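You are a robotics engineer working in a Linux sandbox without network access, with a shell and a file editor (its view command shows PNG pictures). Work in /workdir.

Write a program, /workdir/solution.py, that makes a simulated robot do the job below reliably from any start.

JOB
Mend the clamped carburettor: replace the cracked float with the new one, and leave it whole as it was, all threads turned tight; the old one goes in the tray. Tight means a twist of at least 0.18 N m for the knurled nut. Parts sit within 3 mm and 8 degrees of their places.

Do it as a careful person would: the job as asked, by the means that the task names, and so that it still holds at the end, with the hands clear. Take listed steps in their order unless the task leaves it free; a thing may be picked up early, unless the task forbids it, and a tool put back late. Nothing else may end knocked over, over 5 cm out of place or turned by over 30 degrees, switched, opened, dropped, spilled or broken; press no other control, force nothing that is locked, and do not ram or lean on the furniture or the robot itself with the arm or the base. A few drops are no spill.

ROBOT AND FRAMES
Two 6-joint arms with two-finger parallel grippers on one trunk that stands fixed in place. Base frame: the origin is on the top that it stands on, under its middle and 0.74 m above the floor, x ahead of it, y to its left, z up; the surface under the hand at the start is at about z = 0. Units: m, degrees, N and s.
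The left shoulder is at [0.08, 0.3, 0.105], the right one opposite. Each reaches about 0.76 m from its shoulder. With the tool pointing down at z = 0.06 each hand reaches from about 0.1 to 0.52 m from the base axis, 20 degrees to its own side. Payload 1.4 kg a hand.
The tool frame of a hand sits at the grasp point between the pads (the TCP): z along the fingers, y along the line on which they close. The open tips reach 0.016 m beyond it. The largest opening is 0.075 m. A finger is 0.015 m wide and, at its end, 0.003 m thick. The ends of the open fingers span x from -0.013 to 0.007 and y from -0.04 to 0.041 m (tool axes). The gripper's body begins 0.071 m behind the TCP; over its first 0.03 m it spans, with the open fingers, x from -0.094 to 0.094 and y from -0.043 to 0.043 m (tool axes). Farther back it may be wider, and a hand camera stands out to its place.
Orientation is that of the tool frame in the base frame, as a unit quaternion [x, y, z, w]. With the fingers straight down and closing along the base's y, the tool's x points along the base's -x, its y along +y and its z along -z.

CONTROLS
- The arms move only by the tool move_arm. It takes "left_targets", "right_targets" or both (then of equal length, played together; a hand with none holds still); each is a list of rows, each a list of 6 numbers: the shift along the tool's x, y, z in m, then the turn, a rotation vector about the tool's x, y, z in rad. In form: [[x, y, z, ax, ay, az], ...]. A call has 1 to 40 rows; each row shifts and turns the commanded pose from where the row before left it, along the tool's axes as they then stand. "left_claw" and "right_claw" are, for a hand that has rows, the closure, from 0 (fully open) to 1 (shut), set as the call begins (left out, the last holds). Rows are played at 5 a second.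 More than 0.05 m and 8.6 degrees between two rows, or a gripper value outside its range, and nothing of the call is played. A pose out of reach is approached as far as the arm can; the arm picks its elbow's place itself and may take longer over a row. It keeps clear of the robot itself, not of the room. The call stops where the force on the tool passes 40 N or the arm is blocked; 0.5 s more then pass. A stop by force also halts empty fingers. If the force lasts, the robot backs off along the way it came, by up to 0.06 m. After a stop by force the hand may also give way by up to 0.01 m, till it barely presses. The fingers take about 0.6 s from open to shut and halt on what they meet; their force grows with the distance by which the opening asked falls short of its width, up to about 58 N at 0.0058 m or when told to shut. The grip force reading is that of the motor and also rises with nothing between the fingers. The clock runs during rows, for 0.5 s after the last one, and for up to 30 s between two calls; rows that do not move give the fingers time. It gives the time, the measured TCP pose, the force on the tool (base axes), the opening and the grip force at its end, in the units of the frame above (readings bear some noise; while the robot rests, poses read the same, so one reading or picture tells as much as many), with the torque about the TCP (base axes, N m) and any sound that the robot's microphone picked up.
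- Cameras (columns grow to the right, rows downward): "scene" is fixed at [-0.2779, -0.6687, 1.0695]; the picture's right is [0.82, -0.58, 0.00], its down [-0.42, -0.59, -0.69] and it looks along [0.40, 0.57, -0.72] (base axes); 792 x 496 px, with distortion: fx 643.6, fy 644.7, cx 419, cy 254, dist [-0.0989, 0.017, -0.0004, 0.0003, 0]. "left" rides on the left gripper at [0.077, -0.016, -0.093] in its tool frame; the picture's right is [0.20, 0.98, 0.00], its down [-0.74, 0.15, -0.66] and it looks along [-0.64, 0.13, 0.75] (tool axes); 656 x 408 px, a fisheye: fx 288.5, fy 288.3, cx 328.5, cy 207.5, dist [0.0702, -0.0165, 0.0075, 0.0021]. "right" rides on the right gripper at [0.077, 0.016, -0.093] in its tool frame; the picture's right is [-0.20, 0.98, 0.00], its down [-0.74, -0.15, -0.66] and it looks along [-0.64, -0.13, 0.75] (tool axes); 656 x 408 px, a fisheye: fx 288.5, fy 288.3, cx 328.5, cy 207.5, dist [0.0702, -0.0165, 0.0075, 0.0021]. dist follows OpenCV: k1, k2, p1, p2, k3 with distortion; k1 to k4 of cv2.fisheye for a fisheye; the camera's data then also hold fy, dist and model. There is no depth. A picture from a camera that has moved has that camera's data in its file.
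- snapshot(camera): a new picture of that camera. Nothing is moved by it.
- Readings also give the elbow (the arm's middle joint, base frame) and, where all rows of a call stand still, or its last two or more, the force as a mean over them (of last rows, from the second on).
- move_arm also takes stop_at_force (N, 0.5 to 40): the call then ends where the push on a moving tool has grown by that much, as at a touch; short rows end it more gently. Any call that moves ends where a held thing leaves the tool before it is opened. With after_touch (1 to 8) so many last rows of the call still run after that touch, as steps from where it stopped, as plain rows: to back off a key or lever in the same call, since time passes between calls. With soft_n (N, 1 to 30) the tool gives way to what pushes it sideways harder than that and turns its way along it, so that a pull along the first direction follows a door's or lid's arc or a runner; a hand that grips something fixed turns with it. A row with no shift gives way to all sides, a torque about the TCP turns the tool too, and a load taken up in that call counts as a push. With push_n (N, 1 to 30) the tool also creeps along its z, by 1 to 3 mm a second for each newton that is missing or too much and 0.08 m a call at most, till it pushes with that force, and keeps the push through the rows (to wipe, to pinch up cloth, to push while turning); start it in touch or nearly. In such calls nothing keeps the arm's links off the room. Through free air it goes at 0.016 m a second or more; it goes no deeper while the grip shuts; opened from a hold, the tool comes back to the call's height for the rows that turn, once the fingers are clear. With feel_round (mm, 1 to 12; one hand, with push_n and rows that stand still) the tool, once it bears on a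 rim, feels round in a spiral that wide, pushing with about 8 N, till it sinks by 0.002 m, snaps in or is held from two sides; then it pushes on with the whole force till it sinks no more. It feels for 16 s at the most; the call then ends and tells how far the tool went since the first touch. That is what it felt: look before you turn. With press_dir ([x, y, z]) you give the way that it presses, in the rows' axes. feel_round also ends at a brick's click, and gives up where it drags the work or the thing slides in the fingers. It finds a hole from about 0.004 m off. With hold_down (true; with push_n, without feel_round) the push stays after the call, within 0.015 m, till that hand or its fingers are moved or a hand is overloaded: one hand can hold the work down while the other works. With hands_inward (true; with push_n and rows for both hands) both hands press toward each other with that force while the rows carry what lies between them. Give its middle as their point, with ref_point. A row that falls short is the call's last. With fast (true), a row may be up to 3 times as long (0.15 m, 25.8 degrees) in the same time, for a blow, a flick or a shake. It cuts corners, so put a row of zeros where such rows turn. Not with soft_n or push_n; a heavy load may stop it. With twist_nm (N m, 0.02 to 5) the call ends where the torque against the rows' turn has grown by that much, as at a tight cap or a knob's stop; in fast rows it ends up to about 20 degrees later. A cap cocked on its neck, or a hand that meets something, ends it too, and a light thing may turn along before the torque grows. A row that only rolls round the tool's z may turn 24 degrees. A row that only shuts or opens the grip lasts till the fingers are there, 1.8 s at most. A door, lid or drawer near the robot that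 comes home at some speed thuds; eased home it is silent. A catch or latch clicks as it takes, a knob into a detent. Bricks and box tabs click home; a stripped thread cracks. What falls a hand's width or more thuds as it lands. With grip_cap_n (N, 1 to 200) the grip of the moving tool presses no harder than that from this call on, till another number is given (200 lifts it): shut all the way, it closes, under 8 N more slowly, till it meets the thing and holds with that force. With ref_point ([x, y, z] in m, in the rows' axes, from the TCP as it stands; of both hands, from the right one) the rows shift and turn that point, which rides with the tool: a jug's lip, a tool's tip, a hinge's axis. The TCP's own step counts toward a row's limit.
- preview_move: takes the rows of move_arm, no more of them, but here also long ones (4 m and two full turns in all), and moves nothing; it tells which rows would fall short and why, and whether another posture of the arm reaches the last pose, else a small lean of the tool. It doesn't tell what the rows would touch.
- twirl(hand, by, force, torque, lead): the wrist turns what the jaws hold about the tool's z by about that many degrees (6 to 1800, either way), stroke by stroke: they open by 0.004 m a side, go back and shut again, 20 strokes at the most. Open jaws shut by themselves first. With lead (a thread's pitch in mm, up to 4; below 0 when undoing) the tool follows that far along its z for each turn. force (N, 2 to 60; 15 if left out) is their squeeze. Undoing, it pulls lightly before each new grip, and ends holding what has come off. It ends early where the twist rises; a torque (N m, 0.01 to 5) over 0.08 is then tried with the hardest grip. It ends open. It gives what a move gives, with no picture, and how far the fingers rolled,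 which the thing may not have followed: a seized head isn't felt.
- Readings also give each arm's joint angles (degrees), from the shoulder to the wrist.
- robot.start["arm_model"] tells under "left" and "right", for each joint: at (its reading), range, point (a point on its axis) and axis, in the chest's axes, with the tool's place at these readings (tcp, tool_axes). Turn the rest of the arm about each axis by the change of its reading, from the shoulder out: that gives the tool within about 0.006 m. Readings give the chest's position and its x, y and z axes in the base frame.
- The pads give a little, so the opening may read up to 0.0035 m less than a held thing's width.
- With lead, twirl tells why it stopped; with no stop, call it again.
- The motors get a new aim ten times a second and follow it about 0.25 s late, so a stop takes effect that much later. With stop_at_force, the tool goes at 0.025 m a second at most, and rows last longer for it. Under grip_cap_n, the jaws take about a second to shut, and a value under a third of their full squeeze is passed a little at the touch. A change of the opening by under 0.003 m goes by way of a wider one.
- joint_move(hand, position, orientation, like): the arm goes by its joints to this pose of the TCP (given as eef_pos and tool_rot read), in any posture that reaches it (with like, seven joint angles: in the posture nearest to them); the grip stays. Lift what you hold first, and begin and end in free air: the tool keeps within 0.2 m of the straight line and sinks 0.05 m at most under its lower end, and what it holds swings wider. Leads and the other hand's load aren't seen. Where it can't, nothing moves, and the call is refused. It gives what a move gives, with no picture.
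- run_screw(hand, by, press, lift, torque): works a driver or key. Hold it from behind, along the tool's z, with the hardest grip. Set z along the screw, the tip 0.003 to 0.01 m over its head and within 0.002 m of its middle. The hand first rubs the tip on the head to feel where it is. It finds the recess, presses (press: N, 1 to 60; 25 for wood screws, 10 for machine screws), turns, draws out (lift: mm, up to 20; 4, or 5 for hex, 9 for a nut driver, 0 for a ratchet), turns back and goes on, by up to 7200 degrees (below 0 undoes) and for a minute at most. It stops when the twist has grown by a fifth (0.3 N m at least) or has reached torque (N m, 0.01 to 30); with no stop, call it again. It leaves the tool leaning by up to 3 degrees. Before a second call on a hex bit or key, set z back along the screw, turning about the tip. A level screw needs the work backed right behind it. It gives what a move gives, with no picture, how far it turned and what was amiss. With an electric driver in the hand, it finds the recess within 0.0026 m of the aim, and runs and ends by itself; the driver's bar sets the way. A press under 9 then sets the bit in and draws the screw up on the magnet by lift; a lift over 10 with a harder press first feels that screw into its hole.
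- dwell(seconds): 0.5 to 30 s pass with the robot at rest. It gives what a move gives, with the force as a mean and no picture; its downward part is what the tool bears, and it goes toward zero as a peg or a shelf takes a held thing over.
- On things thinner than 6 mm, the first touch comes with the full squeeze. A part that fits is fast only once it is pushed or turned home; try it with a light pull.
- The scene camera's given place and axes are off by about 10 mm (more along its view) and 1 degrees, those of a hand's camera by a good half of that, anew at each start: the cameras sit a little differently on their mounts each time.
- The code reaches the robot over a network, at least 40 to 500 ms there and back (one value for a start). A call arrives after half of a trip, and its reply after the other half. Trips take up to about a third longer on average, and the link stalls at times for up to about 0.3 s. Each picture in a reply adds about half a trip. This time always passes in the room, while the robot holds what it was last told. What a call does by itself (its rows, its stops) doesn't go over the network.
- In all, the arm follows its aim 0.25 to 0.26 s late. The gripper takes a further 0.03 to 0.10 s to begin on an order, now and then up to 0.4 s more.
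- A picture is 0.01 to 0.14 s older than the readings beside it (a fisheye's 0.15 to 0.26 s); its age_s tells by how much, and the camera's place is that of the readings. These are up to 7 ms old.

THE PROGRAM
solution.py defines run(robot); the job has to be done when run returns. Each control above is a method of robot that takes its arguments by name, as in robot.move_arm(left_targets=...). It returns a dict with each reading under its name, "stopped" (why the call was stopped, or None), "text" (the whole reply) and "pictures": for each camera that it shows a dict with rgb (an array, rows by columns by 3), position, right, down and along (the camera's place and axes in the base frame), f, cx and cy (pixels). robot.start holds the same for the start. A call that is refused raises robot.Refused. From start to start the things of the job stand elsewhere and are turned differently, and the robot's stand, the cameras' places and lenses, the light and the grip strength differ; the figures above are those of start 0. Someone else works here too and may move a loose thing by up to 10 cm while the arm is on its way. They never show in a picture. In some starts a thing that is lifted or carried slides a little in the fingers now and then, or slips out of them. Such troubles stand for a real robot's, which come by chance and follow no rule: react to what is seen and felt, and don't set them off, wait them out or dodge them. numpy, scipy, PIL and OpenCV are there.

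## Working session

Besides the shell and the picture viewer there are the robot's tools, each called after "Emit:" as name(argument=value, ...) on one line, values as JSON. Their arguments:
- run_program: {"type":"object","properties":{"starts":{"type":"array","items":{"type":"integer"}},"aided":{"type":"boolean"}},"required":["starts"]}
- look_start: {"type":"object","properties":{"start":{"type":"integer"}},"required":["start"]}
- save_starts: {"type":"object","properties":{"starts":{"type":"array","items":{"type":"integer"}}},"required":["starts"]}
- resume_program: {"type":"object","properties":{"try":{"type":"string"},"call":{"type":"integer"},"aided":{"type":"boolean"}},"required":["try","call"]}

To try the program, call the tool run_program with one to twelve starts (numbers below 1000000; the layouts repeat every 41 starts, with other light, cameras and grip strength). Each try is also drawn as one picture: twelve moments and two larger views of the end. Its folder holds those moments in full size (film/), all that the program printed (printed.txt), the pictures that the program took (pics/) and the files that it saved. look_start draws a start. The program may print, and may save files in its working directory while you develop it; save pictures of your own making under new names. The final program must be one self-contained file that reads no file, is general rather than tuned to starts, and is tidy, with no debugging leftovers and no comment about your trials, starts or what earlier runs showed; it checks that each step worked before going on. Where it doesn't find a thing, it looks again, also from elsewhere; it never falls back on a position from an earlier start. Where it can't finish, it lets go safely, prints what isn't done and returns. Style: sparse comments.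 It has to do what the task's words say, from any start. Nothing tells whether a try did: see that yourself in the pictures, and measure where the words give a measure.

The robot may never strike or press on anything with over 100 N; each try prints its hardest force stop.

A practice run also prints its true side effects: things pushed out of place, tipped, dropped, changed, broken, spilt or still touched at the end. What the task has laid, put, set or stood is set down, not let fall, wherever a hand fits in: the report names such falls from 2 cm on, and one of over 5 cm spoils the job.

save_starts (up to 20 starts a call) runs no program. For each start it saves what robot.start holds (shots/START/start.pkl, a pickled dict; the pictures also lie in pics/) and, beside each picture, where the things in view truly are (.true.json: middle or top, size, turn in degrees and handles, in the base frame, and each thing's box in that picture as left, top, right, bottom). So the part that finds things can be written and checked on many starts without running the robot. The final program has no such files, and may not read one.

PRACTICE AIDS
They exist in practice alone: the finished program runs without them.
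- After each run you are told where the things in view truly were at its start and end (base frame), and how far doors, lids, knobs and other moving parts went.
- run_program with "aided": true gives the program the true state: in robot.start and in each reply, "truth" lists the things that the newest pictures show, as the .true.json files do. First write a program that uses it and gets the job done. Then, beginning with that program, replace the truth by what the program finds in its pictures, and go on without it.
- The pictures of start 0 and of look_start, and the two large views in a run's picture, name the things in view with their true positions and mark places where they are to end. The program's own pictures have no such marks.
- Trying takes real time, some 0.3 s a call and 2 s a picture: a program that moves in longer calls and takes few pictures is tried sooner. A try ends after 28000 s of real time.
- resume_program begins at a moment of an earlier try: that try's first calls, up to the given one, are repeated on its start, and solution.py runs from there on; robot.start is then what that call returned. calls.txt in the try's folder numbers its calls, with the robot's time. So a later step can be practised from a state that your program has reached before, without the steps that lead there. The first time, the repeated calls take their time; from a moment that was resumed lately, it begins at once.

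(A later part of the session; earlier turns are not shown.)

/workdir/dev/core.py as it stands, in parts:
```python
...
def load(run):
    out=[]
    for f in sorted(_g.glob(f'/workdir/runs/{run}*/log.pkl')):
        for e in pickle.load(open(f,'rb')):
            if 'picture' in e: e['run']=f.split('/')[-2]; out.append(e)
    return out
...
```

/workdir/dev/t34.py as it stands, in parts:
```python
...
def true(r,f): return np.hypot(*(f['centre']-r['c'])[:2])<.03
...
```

View /tmp/m.png

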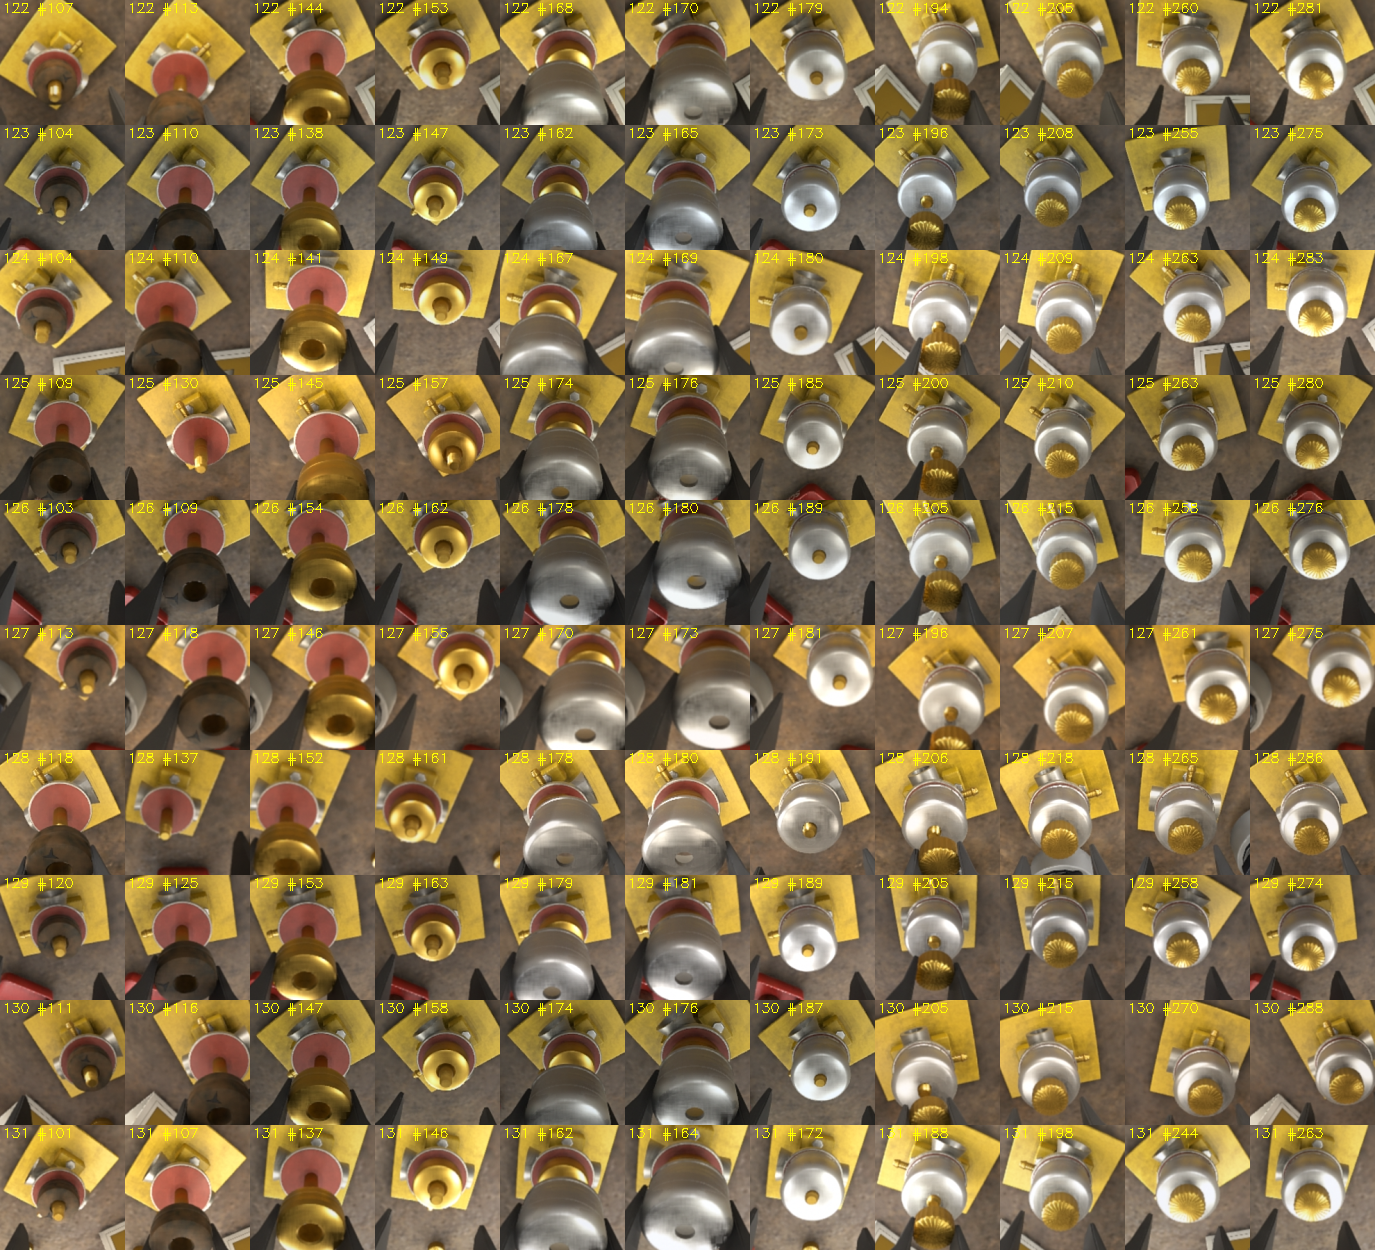

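```bash
cd /workdir; grep -l leaflet shots/131/pics/*.true.json; python - <<'E'
import json,glob
for f in glob.glob('shots/131/pics/*.true.json'):
    d=json.load(open(f)); print(f,type(d), [t.get('name') for t in d] if isinstance(d,list) else list(d))
E
python - <<'E'
import cv2,numpy as np
a,b=[cv2.imread('/workdir/runs/055_start131/film/'+n) for n in('00_0s.png','11_457s.png')]
cv2.imwrite('/tmp/m.png',cv2.resize(np.hstack([a,b]),(1584,496)))
E
```

```text
shots/131/pics/000_scene.true.json <class 'dict'> ['time_s', 'things']
shots/131/pics/000_right.true.json <class 'dict'> ['time_s', 'things']
shots/131/pics/000_left.true.json <class 'dict'> ['time_s', 'things']
```

View /tmp/m.png

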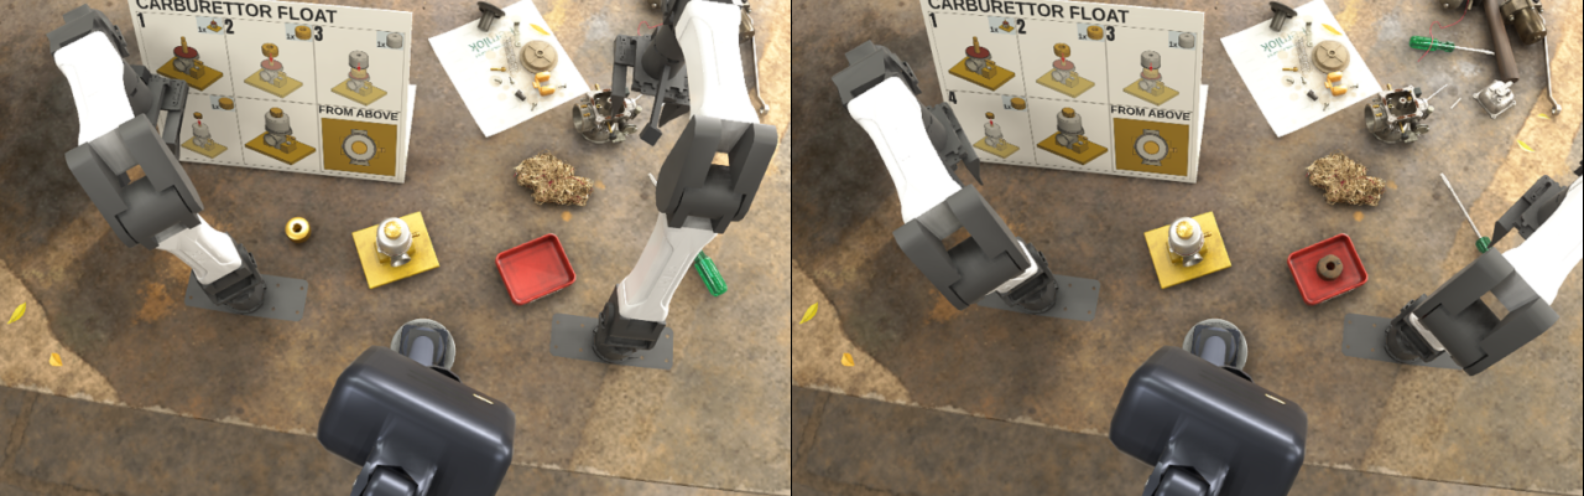

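```bash
cd /workdir; cmp solution.py runs/055_start131/solution.py && echo same file; grep -n '#' solution.py | grep -v -- '------' | cut -c1-150; grep -n -i -E 'left the tool|stopped|thud' runs/055_start129/calls.txt | head -5; python - <<'E'
import cv2,numpy as np,glob
fs=sorted(glob.glob('/workdir/runs/055_start129/film/*.png'))[2:10]
ims=[]
for f in fs:
    im=cv2.resize(cv2.imread(f),(792,496))[60:400,150:640].copy(); im=cv2.resize(im,(392,272)); cv2.putText(im,f.split('_')[-1][:-4],(4,16),0,.6,(0,255,255),2); ims.append(im)
cv2.imwrite('/tmp/m.png',np.vstack([np.hstack(ims[:4]),np.hstack(ims[4:])]))
E
```

```text
same file
358:# A finger's silhouette in mm: along the tool's x, outward from the pad, along the tool's z.
483:# Ways in which the top of a fallen part may point.
668:# How far each joint lags, going forward and going back; the shoulder lags more the farther it leans out.
895:# An outline seen from close by lies a little inside the true one, so the part seems farther off than it is.
900:# The mast between the arms leans backward: middle, radius and top of some drums that hold it.
902:# Far corners of two boxes round the carburettor's body and the jaws of its clamp.
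904:# Points on a finger, and on the gripper's body and camera, in the tool frame.
1102:        # The plate alone leaves the tilt uncertain, and the top may then settle on wrong edges.
1492:            # A slack grip lets a load that stands on its edge settle flat.
```

View /tmp/m.png

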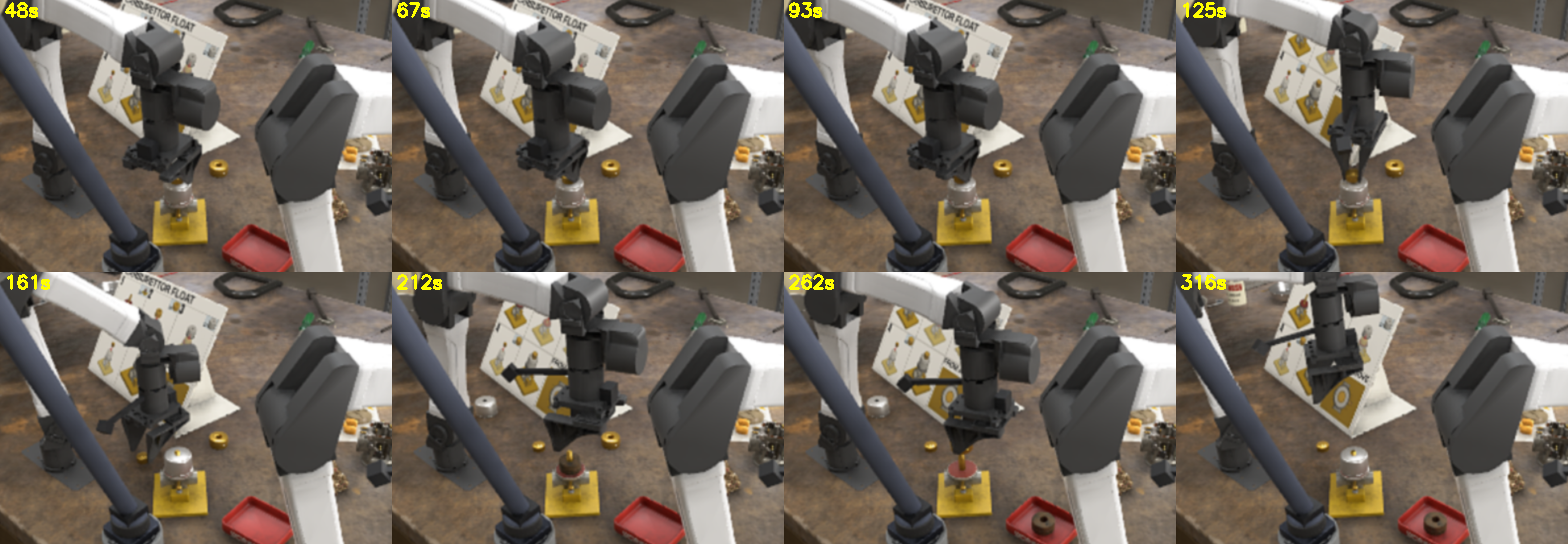

